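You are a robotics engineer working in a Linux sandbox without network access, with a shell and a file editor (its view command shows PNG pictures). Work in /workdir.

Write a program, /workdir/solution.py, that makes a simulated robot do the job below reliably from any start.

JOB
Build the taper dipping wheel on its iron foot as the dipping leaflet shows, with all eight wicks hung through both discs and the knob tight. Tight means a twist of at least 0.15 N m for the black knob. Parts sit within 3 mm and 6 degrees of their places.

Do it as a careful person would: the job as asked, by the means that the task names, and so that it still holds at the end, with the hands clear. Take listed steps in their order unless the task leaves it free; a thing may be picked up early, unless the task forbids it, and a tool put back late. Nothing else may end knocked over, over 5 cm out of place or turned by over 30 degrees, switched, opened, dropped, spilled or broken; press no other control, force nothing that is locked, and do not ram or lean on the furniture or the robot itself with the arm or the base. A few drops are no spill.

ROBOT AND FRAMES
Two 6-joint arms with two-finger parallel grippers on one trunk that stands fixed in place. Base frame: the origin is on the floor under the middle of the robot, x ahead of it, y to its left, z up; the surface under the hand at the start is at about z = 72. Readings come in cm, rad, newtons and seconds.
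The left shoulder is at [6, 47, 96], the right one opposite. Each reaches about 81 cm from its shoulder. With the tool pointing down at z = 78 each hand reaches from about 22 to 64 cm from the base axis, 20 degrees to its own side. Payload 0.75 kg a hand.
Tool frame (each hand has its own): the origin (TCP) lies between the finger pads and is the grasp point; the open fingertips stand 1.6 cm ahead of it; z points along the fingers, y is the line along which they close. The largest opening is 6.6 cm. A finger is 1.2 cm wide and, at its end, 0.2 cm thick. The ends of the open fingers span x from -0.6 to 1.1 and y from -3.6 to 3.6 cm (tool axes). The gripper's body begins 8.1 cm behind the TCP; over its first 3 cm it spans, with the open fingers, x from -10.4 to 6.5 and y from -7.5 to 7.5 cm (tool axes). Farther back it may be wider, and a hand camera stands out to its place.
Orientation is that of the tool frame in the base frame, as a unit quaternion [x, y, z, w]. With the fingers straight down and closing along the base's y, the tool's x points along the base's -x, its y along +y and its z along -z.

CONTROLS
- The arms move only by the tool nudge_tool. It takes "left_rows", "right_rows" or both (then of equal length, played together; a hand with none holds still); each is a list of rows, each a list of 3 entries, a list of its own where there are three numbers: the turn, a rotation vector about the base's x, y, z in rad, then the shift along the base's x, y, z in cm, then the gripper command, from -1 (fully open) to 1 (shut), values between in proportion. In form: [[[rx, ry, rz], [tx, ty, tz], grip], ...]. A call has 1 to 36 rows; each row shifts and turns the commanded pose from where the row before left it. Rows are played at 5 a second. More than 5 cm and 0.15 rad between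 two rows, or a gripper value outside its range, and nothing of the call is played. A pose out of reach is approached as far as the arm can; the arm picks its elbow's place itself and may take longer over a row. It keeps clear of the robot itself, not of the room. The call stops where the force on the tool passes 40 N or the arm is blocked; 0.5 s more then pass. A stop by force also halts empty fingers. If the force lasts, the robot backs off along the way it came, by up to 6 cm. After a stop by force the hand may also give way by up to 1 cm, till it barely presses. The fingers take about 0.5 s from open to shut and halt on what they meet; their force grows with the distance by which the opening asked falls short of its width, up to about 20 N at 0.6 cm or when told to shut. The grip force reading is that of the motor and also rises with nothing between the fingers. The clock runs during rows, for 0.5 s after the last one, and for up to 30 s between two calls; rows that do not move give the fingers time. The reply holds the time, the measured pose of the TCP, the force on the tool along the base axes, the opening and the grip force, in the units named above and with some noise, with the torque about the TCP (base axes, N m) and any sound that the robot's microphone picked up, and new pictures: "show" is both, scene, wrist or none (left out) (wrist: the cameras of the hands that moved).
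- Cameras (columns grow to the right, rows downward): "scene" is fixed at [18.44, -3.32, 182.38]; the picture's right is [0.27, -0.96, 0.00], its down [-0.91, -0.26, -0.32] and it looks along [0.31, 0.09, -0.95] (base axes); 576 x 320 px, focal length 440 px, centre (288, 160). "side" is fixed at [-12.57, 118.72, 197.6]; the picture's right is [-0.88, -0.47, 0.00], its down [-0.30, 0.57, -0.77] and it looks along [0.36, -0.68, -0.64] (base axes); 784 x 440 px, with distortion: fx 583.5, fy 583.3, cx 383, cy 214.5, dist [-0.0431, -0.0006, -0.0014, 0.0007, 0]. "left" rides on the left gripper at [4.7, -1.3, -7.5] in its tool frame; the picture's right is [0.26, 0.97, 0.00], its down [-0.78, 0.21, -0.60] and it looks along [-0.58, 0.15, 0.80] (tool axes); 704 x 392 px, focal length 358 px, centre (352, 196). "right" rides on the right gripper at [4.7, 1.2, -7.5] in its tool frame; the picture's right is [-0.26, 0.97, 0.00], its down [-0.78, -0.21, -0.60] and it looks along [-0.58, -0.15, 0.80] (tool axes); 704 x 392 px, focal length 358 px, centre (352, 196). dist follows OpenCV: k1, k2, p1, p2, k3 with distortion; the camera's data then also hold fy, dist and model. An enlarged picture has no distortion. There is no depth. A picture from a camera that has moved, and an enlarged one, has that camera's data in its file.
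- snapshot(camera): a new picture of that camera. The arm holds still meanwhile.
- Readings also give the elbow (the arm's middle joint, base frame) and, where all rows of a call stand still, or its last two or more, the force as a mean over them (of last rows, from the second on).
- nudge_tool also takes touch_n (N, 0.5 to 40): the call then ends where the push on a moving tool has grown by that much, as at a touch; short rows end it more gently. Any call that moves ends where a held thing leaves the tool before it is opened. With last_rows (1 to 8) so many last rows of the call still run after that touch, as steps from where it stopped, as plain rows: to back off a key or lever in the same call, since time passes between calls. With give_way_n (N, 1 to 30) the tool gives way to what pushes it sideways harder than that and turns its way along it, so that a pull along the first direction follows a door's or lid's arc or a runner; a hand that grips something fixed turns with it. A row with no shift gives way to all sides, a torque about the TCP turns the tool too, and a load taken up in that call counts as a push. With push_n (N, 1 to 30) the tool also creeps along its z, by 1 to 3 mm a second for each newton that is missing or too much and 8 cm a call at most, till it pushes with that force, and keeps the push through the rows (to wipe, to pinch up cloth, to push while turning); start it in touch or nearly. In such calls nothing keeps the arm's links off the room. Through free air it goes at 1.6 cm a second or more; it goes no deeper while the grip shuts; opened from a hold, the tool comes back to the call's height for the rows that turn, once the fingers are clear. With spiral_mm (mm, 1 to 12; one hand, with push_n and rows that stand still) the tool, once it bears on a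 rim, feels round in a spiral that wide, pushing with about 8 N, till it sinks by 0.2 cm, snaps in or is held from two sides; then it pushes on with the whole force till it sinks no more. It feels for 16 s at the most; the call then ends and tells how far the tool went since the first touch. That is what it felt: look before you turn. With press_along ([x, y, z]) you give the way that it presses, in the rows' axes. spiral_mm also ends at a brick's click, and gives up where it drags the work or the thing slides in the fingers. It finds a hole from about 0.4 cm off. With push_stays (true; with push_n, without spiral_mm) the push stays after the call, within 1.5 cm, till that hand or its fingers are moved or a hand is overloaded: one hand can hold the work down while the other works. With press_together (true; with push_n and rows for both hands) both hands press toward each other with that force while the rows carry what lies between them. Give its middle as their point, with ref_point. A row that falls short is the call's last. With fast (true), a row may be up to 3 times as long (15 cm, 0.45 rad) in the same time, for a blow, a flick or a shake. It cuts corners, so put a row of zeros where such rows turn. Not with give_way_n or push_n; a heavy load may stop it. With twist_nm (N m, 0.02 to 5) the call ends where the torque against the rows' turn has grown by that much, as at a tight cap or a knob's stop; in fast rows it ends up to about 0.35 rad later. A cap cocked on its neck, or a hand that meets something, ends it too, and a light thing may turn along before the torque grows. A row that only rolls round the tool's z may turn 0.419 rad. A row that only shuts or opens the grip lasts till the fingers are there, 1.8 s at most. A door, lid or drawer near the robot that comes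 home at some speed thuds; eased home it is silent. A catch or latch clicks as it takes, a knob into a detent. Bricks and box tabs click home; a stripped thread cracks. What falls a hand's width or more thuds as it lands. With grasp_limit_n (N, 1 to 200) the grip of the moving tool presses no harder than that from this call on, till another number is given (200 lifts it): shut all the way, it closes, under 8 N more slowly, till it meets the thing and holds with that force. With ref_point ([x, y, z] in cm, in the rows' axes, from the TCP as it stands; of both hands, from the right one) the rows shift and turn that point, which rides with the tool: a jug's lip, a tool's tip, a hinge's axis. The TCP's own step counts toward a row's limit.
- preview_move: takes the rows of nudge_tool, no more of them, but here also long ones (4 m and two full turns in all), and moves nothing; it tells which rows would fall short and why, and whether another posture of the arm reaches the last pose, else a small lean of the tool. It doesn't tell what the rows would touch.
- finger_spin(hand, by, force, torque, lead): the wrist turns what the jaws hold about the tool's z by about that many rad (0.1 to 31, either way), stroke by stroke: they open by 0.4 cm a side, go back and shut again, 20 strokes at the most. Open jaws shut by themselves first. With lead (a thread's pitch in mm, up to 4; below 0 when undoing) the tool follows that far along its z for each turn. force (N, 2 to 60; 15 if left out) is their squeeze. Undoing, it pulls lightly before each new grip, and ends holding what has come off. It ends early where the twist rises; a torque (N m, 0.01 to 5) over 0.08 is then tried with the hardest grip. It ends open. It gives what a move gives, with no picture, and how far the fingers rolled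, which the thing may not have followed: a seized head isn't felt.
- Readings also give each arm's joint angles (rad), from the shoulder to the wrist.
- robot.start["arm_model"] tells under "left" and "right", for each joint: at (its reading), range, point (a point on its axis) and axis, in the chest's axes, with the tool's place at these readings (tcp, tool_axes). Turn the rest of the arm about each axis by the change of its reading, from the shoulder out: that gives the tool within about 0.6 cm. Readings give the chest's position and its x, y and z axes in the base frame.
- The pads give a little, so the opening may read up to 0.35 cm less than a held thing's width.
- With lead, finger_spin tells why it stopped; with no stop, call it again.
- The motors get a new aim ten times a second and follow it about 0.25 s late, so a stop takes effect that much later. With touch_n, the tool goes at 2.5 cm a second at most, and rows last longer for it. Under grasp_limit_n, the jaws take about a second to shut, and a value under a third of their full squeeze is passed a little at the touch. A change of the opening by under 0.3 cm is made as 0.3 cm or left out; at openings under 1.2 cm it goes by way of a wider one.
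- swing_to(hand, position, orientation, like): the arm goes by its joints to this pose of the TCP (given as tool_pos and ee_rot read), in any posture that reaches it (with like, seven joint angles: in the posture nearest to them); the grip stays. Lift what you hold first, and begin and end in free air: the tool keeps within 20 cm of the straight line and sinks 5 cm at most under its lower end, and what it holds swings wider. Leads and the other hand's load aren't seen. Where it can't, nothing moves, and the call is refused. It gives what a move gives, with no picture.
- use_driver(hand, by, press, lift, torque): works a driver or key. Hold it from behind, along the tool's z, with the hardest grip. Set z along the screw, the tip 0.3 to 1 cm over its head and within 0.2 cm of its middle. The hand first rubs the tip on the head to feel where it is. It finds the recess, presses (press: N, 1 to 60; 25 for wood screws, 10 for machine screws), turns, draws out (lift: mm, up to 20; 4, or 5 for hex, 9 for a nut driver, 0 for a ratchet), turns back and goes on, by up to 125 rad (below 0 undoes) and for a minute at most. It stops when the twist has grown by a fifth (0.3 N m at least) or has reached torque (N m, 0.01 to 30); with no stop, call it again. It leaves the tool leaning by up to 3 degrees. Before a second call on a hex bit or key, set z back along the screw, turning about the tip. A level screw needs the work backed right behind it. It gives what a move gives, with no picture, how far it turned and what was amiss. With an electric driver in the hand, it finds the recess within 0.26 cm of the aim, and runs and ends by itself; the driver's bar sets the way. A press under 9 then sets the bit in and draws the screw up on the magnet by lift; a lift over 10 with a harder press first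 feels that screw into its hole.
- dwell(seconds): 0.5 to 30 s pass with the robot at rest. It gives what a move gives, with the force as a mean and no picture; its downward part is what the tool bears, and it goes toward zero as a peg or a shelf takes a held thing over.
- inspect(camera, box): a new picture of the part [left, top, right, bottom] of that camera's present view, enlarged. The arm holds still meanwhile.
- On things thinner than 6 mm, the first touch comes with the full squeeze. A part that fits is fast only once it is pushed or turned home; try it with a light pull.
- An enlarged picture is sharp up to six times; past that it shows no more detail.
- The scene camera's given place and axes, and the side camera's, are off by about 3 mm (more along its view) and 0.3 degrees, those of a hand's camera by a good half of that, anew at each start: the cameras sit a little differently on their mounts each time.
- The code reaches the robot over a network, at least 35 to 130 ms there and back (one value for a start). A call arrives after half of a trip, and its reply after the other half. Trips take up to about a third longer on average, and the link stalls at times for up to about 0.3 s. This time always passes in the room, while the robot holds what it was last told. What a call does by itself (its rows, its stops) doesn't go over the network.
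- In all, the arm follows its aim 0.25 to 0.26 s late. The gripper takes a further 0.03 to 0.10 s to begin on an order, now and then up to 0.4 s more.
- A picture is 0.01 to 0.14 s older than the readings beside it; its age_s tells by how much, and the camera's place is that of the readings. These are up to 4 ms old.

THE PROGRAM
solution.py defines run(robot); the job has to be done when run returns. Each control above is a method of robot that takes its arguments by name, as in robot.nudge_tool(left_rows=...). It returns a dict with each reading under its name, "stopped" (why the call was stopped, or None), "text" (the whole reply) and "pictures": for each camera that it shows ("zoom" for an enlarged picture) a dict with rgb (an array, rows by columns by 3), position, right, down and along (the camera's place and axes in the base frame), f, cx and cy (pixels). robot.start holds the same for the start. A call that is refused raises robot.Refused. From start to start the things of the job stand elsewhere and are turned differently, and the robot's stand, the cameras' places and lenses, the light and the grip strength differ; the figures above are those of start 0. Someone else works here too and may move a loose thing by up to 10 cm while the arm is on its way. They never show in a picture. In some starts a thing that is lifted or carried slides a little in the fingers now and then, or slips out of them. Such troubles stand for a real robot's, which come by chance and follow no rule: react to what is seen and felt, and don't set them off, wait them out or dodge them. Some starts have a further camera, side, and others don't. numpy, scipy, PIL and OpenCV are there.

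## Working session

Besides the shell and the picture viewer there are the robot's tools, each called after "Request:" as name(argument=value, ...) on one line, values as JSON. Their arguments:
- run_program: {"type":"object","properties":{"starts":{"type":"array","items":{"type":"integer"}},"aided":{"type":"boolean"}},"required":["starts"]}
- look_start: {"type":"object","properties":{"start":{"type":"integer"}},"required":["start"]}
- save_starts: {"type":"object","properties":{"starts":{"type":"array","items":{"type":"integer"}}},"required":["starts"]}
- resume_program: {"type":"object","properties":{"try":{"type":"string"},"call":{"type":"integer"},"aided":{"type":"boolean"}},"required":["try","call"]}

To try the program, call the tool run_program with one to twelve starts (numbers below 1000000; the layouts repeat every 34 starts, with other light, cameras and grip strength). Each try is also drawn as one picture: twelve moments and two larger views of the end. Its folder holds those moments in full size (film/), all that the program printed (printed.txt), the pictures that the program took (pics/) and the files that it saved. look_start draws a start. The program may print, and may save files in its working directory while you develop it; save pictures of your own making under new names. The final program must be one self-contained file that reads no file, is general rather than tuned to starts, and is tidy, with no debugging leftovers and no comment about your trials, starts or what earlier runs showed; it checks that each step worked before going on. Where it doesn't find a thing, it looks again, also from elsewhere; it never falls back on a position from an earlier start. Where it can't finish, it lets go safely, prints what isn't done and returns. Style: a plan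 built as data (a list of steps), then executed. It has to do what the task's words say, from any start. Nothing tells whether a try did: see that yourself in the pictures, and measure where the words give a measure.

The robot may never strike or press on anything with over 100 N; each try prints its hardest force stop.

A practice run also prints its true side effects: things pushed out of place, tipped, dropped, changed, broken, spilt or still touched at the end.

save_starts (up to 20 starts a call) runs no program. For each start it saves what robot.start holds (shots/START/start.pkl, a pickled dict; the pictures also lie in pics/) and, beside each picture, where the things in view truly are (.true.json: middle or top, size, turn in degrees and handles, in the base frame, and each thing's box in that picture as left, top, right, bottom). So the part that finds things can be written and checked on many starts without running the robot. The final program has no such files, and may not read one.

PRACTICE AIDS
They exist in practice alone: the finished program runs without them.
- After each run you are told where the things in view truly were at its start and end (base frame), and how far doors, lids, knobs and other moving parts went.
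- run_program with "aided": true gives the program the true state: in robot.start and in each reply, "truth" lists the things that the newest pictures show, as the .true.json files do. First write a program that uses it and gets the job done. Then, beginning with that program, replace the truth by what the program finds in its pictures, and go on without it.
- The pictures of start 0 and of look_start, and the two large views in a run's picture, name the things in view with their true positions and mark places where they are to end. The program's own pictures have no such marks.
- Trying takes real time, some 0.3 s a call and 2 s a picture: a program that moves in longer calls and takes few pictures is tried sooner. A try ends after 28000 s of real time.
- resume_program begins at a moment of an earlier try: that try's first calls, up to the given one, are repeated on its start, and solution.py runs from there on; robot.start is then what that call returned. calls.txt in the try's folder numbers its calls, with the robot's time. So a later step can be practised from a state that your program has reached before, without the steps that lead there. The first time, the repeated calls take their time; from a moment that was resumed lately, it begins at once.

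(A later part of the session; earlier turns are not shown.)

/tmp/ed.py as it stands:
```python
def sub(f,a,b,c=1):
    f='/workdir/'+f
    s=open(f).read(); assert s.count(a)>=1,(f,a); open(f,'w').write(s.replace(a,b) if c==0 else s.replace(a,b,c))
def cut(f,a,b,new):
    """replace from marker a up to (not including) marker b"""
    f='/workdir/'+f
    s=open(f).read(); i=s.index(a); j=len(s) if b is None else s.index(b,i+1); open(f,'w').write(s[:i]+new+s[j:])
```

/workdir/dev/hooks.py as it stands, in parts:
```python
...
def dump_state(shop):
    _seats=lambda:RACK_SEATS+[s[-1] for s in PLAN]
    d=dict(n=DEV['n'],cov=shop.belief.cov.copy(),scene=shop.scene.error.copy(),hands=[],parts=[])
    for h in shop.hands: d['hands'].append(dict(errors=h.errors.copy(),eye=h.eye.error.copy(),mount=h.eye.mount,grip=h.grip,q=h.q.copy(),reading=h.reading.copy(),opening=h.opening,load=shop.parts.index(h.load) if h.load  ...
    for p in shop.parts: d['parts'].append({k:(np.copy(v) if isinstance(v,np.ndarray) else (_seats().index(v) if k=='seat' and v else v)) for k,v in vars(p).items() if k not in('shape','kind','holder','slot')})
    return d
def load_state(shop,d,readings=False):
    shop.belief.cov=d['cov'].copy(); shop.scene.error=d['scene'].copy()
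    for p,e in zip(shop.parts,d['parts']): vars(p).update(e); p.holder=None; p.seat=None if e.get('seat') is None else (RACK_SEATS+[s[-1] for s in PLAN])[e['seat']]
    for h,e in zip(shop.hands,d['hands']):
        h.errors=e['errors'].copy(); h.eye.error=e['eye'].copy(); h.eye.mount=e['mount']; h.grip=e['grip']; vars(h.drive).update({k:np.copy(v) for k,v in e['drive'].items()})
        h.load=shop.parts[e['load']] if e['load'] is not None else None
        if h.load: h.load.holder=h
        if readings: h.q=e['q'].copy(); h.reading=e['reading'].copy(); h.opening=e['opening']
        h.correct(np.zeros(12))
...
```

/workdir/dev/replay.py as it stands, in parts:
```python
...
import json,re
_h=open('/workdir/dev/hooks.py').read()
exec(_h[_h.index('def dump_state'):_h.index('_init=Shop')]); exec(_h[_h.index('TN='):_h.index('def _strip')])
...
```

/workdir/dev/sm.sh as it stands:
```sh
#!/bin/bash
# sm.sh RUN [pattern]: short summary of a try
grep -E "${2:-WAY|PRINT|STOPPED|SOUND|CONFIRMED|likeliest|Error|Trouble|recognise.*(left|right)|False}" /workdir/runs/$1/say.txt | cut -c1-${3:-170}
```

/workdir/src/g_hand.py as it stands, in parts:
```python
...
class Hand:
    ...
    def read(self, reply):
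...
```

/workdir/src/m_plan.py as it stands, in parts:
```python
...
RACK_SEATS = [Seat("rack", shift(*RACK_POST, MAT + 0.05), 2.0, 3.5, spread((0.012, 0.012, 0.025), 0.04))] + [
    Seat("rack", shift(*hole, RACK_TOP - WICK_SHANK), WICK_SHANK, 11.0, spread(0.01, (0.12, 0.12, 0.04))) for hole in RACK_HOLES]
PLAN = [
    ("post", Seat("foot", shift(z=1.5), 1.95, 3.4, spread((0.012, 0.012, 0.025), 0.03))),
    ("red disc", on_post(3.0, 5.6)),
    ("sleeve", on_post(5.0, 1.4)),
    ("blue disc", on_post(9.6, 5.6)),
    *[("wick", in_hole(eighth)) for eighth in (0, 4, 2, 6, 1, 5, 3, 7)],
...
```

Request:
run_program(starts=[1,4,7], aided=true)

```text
start 1: the program crashed; ended at 713 s after 385 calls; force stops 0; side effects: dip wick is still touched; picture: runs/012_start1/film.png
truly, at the start (base frame, cm): square post middle [41.0, 36.0, 79.9], turned -90.0 degrees; red guide disc middle [39.2, -20.9, 73.6], turned -93.0 degrees; blue wick disc middle [41.3, -35.1, 73.7], turned -20.0 degrees; wooden sleeve middle [51.5, -38.7, 74.9], turned -17.0 degrees; white keeper disc middle [62.2, -25.7, 73.2], turned 5.0 degrees; weighted wick middle [50.0, 38.5, 79.0], turned 0.0 degrees; weighted wick middle [50.0, 33.5, 79.0], turned 0.0 degrees; weighted wick middle [50.0, 28.5, 79.0], turned 0.0 degrees; weighted wick middle [50.0, 23.5, 79.0], turned 0.0 degrees; weighted wick middle [55.0, 38.5, 79.0], turned 0.0 degrees; weighted wick middle [55.0, 33.5, 79.0], turned 0.0 degrees; weighted wick middle [55.0, 28.5, 79.0], turned 0.0 degrees; weighted wick middle [55.0, 23.5, 79.0], turned 0.0 degrees; black knob middle [32.1, 25.5, 73.5], turned -84.0 degrees; wick rack board middle [47.0, 31.0, 77.4], turned -90.0 degrees; iron foot middle [47.0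, 0.0, 73.7], turned -90.0 degrees
truly, at the end (base frame, cm): square post middle [47.0, 0.0, 80.8], turned -90.0 degrees; red guide disc middle [47.0, 0.0, 77.5], turned -179.0 degrees; blue wick disc middle [47.0, -0.1, 84.2], turned -90.0 degrees; wooden sleeve middle [47.0, 0.0, 80.8], turned 91.0 degrees; white keeper disc middle [62.2, -25.7, 73.2], turned 5.0 degrees; weighted wick middle [47.0, -4.6, 79.9], turned 177.0 degrees; weighted wick middle [47.0, 4.5, 79.9], turned -45.0 degrees; weighted wick middle [42.5, 0.0, 79.9], turned -32.0 degrees; weighted wick middle [51.5, -0.1, 79.9], turned -90.0 degrees; weighted wick middle [55.1, 38.4, 89.9], turned 0.0 degrees; weighted wick middle [43.8, 3.1, 79.9], turned -31.0 degrees; weighted wick middle [43.9, -3.3, 79.9], turned 0.0 degrees; weighted wick middle [50.1, 3.1, 79.9], turned -44.0 degrees; black knob middle [32.1, 25.5, 73.5], turned -84.0 degrees; wick rack board middle [47.0, 31.0, 77.4], turned -90.0 degrees; sticky-footed wick middle [55.0, 55.1, 75.7], turned 0.0 degrees
[80] sleeve: no grip takes the sleeve to its seat
[349] wick: there is no clear way for the left hand
[355] wick: there is no clear way for the left hand
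[361] wick: there is no clear way for the left hand
[367] wick: there is no clear way for the left hand
[373] wick: there is no clear way for the left hand
[379] wick: there is no clear way for the left hand
[385] wick: there is no clear way for the left hand
 (most recent call last):
  File "solution.py", line 1873, in f
    try: run(Spy(robot))
         ~~~^^^^^^^^^^^^
  File "solution.py", line 1883, in run
    for name,seat in PLAN[:-1]: shop.fit(name,seat)
                                ~~~~~~~~^^^^^^^^^^^
  File "solution.py", line 1729, in fit
    raise Trouble(f"the {name} could not be fitted")
<run_path>.Trouble: the wick could not be fitted

Traceback (most recent call last):
  File "solution.py", line 1877, in f
    pickle.dump(LOG,open('log.pkl','wb'))
    ~~~~~~~~~~~^^^^^^^^^^^^^^^^^^^^^^^^^^
_pickle.PicklingError: Can't pickle <class '<run_path>.Seat'>: import of module '<run_path>' failed

start 4: the program crashed; ended at 652 s after 325 calls; force stops 0; side effects: dip wick is still touched; picture: runs/012_start4/film.png
truly, at the start (base frame, cm): square post middle [40.6, 35.4, 79.9], turned -89.0 degrees; red guide disc middle [40.4, -17.3, 73.6], turned -91.0 degrees; blue wick disc middle [35.3, -34.1, 73.7], turned -140.0 degrees; wooden sleeve middle [54.0, -37.5, 74.9], turned 24.0 degrees; white keeper disc middle [58.6, -26.1, 73.4], turned 108.0 degrees; weighted wick middle [49.6, 38.1, 79.0], turned 1.0 degrees; weighted wick middle [49.7, 33.1, 79.0], turned 1.0 degrees; weighted wick middle [49.7, 28.1, 79.0], turned 1.0 degrees; weighted wick middle [49.8, 23.1, 79.0], turned 1.0 degrees; weighted wick middle [54.6, 38.2, 79.0], turned 1.0 degrees; weighted wick middle [54.7, 33.2, 79.0], turned 1.0 degrees; weighted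 wick middle [54.7, 28.2, 79.0], turned 1.0 degrees; weighted wick middle [54.8, 23.2, 79.0], turned 1.0 degrees; black knob middle [44.5, 27.7, 74.1], turned 37.0 degrees; iron foot middle [47.0, 0.0, 73.7], turned -90.0 degrees; wick rack board middle [46.7, 30.5, 77.4], turned -89.0 degrees
truly, at the end (base frame, cm): square post middle [47.0, 0.0, 80.8], turned 91.0 degrees; red guide disc middle [46.9, 0.0, 77.5], turned 2.0 degrees; blue wick disc middle [47.0, 0.0, 84.2], turned 3.0 degrees; wooden sleeve middle [46.9, 0.1, 80.8], turned 1.0 degrees; white keeper disc middle [58.6, -26.1, 73.4], turned 108.0 degrees; weighted wick middle [46.7, 4.6, 79.9], turned -26.0 degrees; weighted wick middle [47.3, -4.4, 79.9], turned -87.0 degrees; weighted wick middle [51.4, 0.3, 79.9], turned -145.0 degrees; weighted wick middle [42.4, -0.2, 79.9], turned -13.0 degrees; weighted wick middle [54.6, 38.2, 79.0], turned 1.0 degrees; weighted wick middle [54.7, 33.3, 90.3], turned 1.0 degrees; weighted wick middle [50.0, 3.3, 79.9], turned -68.0 degrees; weighted wick middle [43.9, -3.3, 79.9], turned -28.0 degrees; black knob middle [44.6, 27.7, 74.1], turned 37.0 degrees; wick rack board middle [46.8, 30.6, 77.4], turned -89.0 degrees; sticky-footed wick middle [55.0, 55.1, 75.7], turned 0.0 degrees
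[61] red disc: the red disc has slipped out
[289] wick: there is no clear way for the left hand
[295] wick: there is no clear way for the left hand
[301] wick: there is no clear way for the left hand
[307] wick: there is no clear way for the left hand
[313] wick: there is no clear way for the left hand
[319] wick: there is no clear way for the left hand
[325] wick: there is no clear way for the left hand
 (most recent call last):
  File "solution.py", line 1873, in f
    try: run(Spy(robot))
         ~~~^^^^^^^^^^^^
  File "solution.py", line 1883, in run
    for name,seat in PLAN[:-1]: shop.fit(name,seat)
                                ~~~~~~~~^^^^^^^^^^^
  File "solution.py", line 1729, in fit
    raise Trouble(f"the {name} could not be fitted")
<run_path>.Trouble: the wick could not be fitted

Traceback (most recent call last):
  File "solution.py", line 1877, in f
    pickle.dump(LOG,open('log.pkl','wb'))
    ~~~~~~~~~~~^^^^^^^^^^^^^^^^^^^^^^^^^^
_pickle.PicklingError: Can't pickle <class '<run_path>.Seat'>: import of module '<run_path>' failed

start 7: the program crashed; ended at 89 s after 64 calls; force stops 0; side effects: none; picture: runs/012_start7/film.png
truly, at the start (base frame, cm): square post middle [49.9, 35.2, 79.9], turned -93.0 degrees; red guide disc middle [49.7, -15.3, 73.6], turned 101.0 degrees; blue wick disc middle [57.8, -41.6, 73.5], turned -24.0 degrees; wooden sleeve middle [59.4, -27.4, 74.9], turned 70.0 degrees; white keeper disc middle [72.6, -25.4, 73.2], turned -76.0 degrees; weighted wick middle [59.0, 37.2, 79.0], turned -3.0 degrees; weighted wick middle [58.7, 32.2, 79.0], turned -3.0 degrees; weighted wick middle [58.4, 27.2, 79.0], turned -3.0 degrees; weighted wick middle [58.1, 22.2, 79.0], turned -3.0 degrees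; weighted wick middle [64.0, 36.9, 79.0], turned -3.0 degrees; weighted wick middle [63.7, 31.9, 79.0], turned -3.0 degrees; weighted wick middle [63.4, 26.9, 79.0], turned -3.0 degrees; weighted wick middle [63.1, 22.0, 79.0], turned -3.0 degrees; black knob middle [39.4, 26.4, 73.5], turned 93.0 degrees; wick rack board middle [55.6, 29.9, 77.4], turned -93.0 degrees; iron foot middle [57.0, 0.0, 73.7], turned -90.0 degrees
truly, at the end (base frame, cm): square post middle [57.0, 0.0, 80.8], turned -180.0 degrees; red guide disc middle [49.7, -15.3, 73.6], turned 101.0 degrees; blue wick disc middle [57.8, -41.6, 73.5], turned -24.0 degrees; wooden sleeve middle [59.4, -27.4, 74.9], turned 70.0 degrees; white keeper disc middle [72.6, -25.4, 73.2], turned -76.0 degrees; weighted wick middle [58.9, 37.2, 79.0], turned -3.0 degrees; weighted wick middle [58.7, 32.2, 79.0], turned -3.0 degrees; weighted wick middle [58.4, 27.3, 79.0], turned -3.0 degrees; weighted wick middle [58.1, 22.3, 79.0], turned -3.0 degrees; weighted wick middle [63.9, 37.0, 79.0], turned -3.0 degrees; weighted wick middle [63.7, 32.0, 79.0], turned -3.0 degrees; weighted wick middle [63.4, 27.0, 79.0], turned -3.0 degrees; weighted wick middle [63.1, 22.0, 79.0], turned -3.0 degrees; black knob middle [39.4, 26.4, 73.5], turned 93.0 degrees; iron foot middle [57.0, 0.0, 73.7], turned -90.0 degrees; disc board middle [56.4, -24.7, 72.3], turned -86.0 degrees
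[52] red disc: the left hand has no clear way back
[54] red disc: the left hand has no clear way back
[56] red disc: the left hand has no clear way back
[58] red disc: the left hand has no clear way back
[60] red disc: the left hand has no clear way back
[62] red disc: the left hand has no clear way back
[64] red disc: the left hand has no clear way back
st recent call last):
  File "solution.py", line 1873, in f
    try: run(Spy(robot))
         ~~~^^^^^^^^^^^^
  File "solution.py", line 1883, in run
    for name,seat in PLAN[:-1]: shop.fit(name,seat)
                                ~~~~~~~~^^^^^^^^^^^
  File "solution.py", line 1729, in fit
    raise Trouble(f"the {name} could not be fitted")
<run_path>.Trouble: the red disc could not be fitted

Traceback (most recent call last):
  File "solution.py", line 1877, in f
    pickle.dump(LOG,open('log.pkl','wb'))
    ~~~~~~~~~~~^^^^^^^^^^^^^^^^^^^^^^^^^^
_pickle.PicklingError: Can't pickle <class '<run_path>.Seat'>: import of module '<run_path>' failed
```

```bash
cd /workdir && python3 - <<'E'
exec(open('/tmp/ed.py').read())
f='dev/hooks.py'
sub(f,"if k=='seat' and v else v","if k in('seat','home') and v else v")
sub(f,"""(RACK_SEATS+[s[-1] for s in PLAN])[e['seat']]
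""","""(RACK_SEATS+[s[-1] for s in PLAN])[e['seat']]; p.home=None if e.get('home') is None else RACK_SEATS[e['home']]
""")
E
dev/sm.sh 012_start1 | head -50; echo; dev/sm.sh 012_start4 | head -20; echo; dev/sm.sh 012_start7 | head
```

```text
[15 19s] recognise right blue disc [ 41.23 -34.22] True ['0.76/0', '0.69/0', '0.76/0', '0.54/0'] err [-0.16  0.42 -0.13] yaw 0.1 tilt 0.3/0
[17 19s] recognise scene sleeve [51.9  19.35] False ['0.42/0', '0.26/1', '0.34/0', '0.26/0'] 
[37 40s] WAY post left lean 28 drop 0.0
[58 80s] CONFIRMED post rel [ 0.01  0.   -0.  ] rot [-0.2  0.1 -0.3] err [-0.14  0.4  -0.02] yaw 1.1 tilt 0.2/0
[58 80s] WAY red disc right lean 28 drop 0.0
[80 129s] CONFIRMED red disc rel [-0.01 -0.01 -0.01] rot [ 0.1 -0.  -0.1] err [-0.09  0.35  0.02] yaw -0.1 tilt 0.1/0
[80 129s] WAY sleeve None
[80 129s] PRINT sleeve: no grip takes the sleeve to its seat
[90 145s] recognise left sleeve [53.46 55.98] False ['0.38/18', '0.26/2', '0.17/3', '0.32/2'] 
[91 145s] recognise left sleeve [50.79 31.13] False ['0.06/0', '0.06/1', '0.05/0', '0.00/0'] 
[94 147s] recognise left sleeve [53.15 55.22] False ['0.49/18', '0.50/15', '0.35/16', '0.10/1'] 
[97 150s] recognise left sleeve [53.84 53.87] False ['0.41/1', '0.39/23', '0.18/0', '0.28/5'] 
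[98 150s] recognise left sleeve [48.16 39.42] False ['0.22/2', '0.10/1', '0.11/0', '0.53/7'] 
[99 150s] recognise left sleeve [48.84 36.24] False ['0.07/0', '0.17/1', '0.08/0', '0.09/2'] 
[102 155s] recognise left sleeve [50.7 56.1] False ['0.41/1', '0.27/1', '0.37/2', '0.34/6'] 
[105 158s] recognise left sleeve [52.97 56.28] False ['0.39/0', '0.43/3', '0.26/4', '0.27/3'] 
[108 161s] recognise left sleeve [53.85 56.4 ] False ['0.45/0', '0.30/15', '0.29/3', '0.29/31'] 
[111 165s] recognise left sleeve [51.14 28.8 ] False ['0.05/0', '0.19/0', '0.15/1', '0.12/0'] 
[114 168s] recognise left sleeve [ 37.34 -12.28] False ['0.07/1', '0.15/1', '0.15/0', '0.07/1'] 
[115 168s] recognise left sleeve [ 45.83 -12.73] False ['0.10/3', '0.07/2', '0.09/1', '0.17/1'] 
[119 175s] recognise right sleeve [47.22 23.81] False ['0.28/0', '0.25/4', '0.19/0', '0.27/1'] 
[120 175s] recognise right sleeve [44.97 18.42] False ['0.27/2', '0.30/4', '0.26/2', '0.24/4'] 
[121 175s] recognise right sleeve [53.63 18.66] False ['0.44/3', '0.21/5', '0.20/2', '0.24/2'] 
[132 195s] recognise right sleeve [39.44 18.37] False ['0.31/2', '0.31/2', '0.21/3', '0.15/1'] 
[137 200s] recognise right sleeve [ 51.88 -38.68] True ['0.90/1', '0.90/2', '0.90/3', '0.90/6'] err [ 0.07  0.39 -0.  ] yaw 0.2 tilt 0.0/0
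[137 200s] WAY sleeve right lean 28 drop 0.0
[158 243s] CONFIRMED sleeve rel [ 0.   -0.   -0.01] rot [ 0.  -0.2 -0. ] err [-0.16  0.28 -0.02] yaw 0.6 tilt 0.2/0
[158 243s] WAY blue disc right lean 28 drop 0.0
[178 286s] CONFIRMED blue disc rel [ 0.02 -0.01 -0.02] rot [ 0.1 -0.  -0.2] err [-0.13  0.3  -0.04] yaw -0.2 tilt 0.2/0
[178 286s] WAY wick left lean 35 drop 0.1
[203 337s] CONFIRMED wick rel [-0.07  0.03  0.01] rot [-0.1  0.3 -0. ] err [-0.08  0.35  0.02] yaw 0.6 tilt 0.3/0
[203 337s] WAY wick left lean 20 drop 0.1
[225 385s] CONFIRMED wick rel [-0.02  0.11  0.  ] rot [-0.1 -0.1 -0. ] err [-0.11  0.23  0.02] yaw 2.4 tilt 0.1/0
[225 385s] WAY wick left lean 20 drop 0.1
[248 427s] CONFIRMED wick rel [-0.02  0.05 -0.  ] rot [ 0. -0.  0.] err [-0.17  0.27  0.01] yaw 0.9 tilt 0.2/0
[248 427s] WAY wick left lean 42 drop 0.1
[273 482s] CONFIRMED wick rel [0.06 0.17 0.01] rot [0.6 0.  0. ] err [-0.21  0.21  0.05] yaw 3.8 tilt 0.6/0
[273 482s] WAY wick left lean 28 drop 0.1
[296 526s] CONFIRMED wick rel [-0.1   0.04  0.  ] rot [0.2 0.3 0. ] err [-0.16  0.34  0.05] yaw -0.2 tilt 0.4/0
[296 526s] WAY wick left lean 28 drop 0.1
[321 581s] CONFIRMED wick rel [ 0.01 -0.15  0.01] rot [-0.6  0.2  0. ] err [-0.21  0.19  0.04] yaw 0.8 tilt 0.6/0
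[321 581s] WAY wick left lean 20 drop 0.1
[342 623s] CONFIRMED wick rel [-0.01 -0.    0.  ] rot [ 0.1  0.1 -0. ] err [-0.22  0.22  0.03] yaw 1.7 tilt 0.2/0
[342 623s] WAY wick left lean 35 drop 0.1
[349 640s] PRINT wick: there is no clear way for the left hand
[354 648s] WAY wick left lean 35 drop 0.1
[355 652s] PRINT wick: there is no clear way for the left hand
[360 660s] WAY wick left lean 35 drop 0.1
[361 664s] PRINT wick: there is no clear way for the left hand
[366 672s] WAY wick left lean 35 drop 0.1

[10 6s] recognise scene sleeve [71.51 54.36] False ['0.50/0', '0.41/1', '0.31/0', '0.29/1'] 
[30 29s] WAY post left lean 28 drop 0.0
[55 77s] CONFIRMED post rel [-0.   -0.01  0.  ] rot [0.3 0.1 0.1] err [-0.07 -0.13 -0.03] yaw -0.3 tilt 0.3/0
[55 77s] WAY red disc right lean 28 drop 0.0
[61 89s] STOPPED stopped in row 6 (right hand): the held thing left the tool; the commanded pose is now the measured one
[61 89s] PRINT red disc: the red disc has slipped out
[71 105s] recognise right red disc [ 40.37 -16.92] True ['0.79/1', '0.74/1', '0.79/1', '0.55/1'] err [-0.31 -0.17  0.  ] yaw -0.1 tilt 0.4/0
[71 105s] WAY red disc right lean 28 drop 0.0
[95 156s] CONFIRMED red disc rel [ 0.01  0.   -0.01] rot [-0.2  0.3  0.1] err [-0.08 -0.14  0.01] yaw 0.1 tilt 0.2/0
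[95 156s] WAY sleeve right lean 28 drop 0.0
[118 202s] CONFIRMED sleeve rel [-0.03  0.04 -0.01] rot [ 0.3 -0.  -0. ] err [-0.07 -0.21  0.01] yaw -0.9 tilt 0.4/0
[118 202s] WAY blue disc right lean 28 drop 0.0
[138 248s] CONFIRMED blue disc rel [ 0.02  0.01 -0.03] rot [-0.2 -0.1  0.2] err [-0.1  -0.22 -0.01] yaw -0.3 tilt 0.3/0
[138 248s] WAY wick left lean 20 drop 0.1
[160 295s] CONFIRMED wick rel [-0.09 -0.    0.  ] rot [ 0.2 -0.1  0. ] err [-0.22 -0.1   0.03] yaw 0.4 tilt 0.2/0
[160 295s] WAY wick left lean 42 drop 0.1
[183 348s] CONFIRMED wick rel [ 0.07 -0.11 -0.  ] rot [ 0.2 -0.2 -0. ] err [-0.17 -0.23  0.04] yaw -2.5 tilt 0.1/0
[183 348s] WAY wick left lean 42 drop 0.1
[209 412s] CONFIRMED wick rel [0.08 0.09 0.01] rot [-0.1 -0.6  0. ] err [-0.21 -0.19  0.03] yaw -0.6 tilt 0.2/0
[209 412s] WAY wick left lean 20 drop 0.1

[29 29s] WAY post left lean 58 drop 0.0
[52 72s] CONFIRMED post rel [ 0.   -0.01  0.02] rot [0.7 0.1 0.9] err [-0.6  -0.07 -0.01] yaw 1.2 tilt 0.5/0
[52 72s] WAY red disc right lean 42 drop 0.0
[52 72s] PRINT red disc: the left hand has no clear way back
[54 75s] PRINT red disc: the left hand has no clear way back
[56 78s] PRINT red disc: the left hand has no clear way back
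[58 81s] PRINT red disc: the left hand has no clear way back
[60 84s] PRINT red disc: the left hand has no clear way back
[62 86s] PRINT red disc: the left hand has no clear way back
[64 89s] PRINT red disc: the left hand has no clear way back
```

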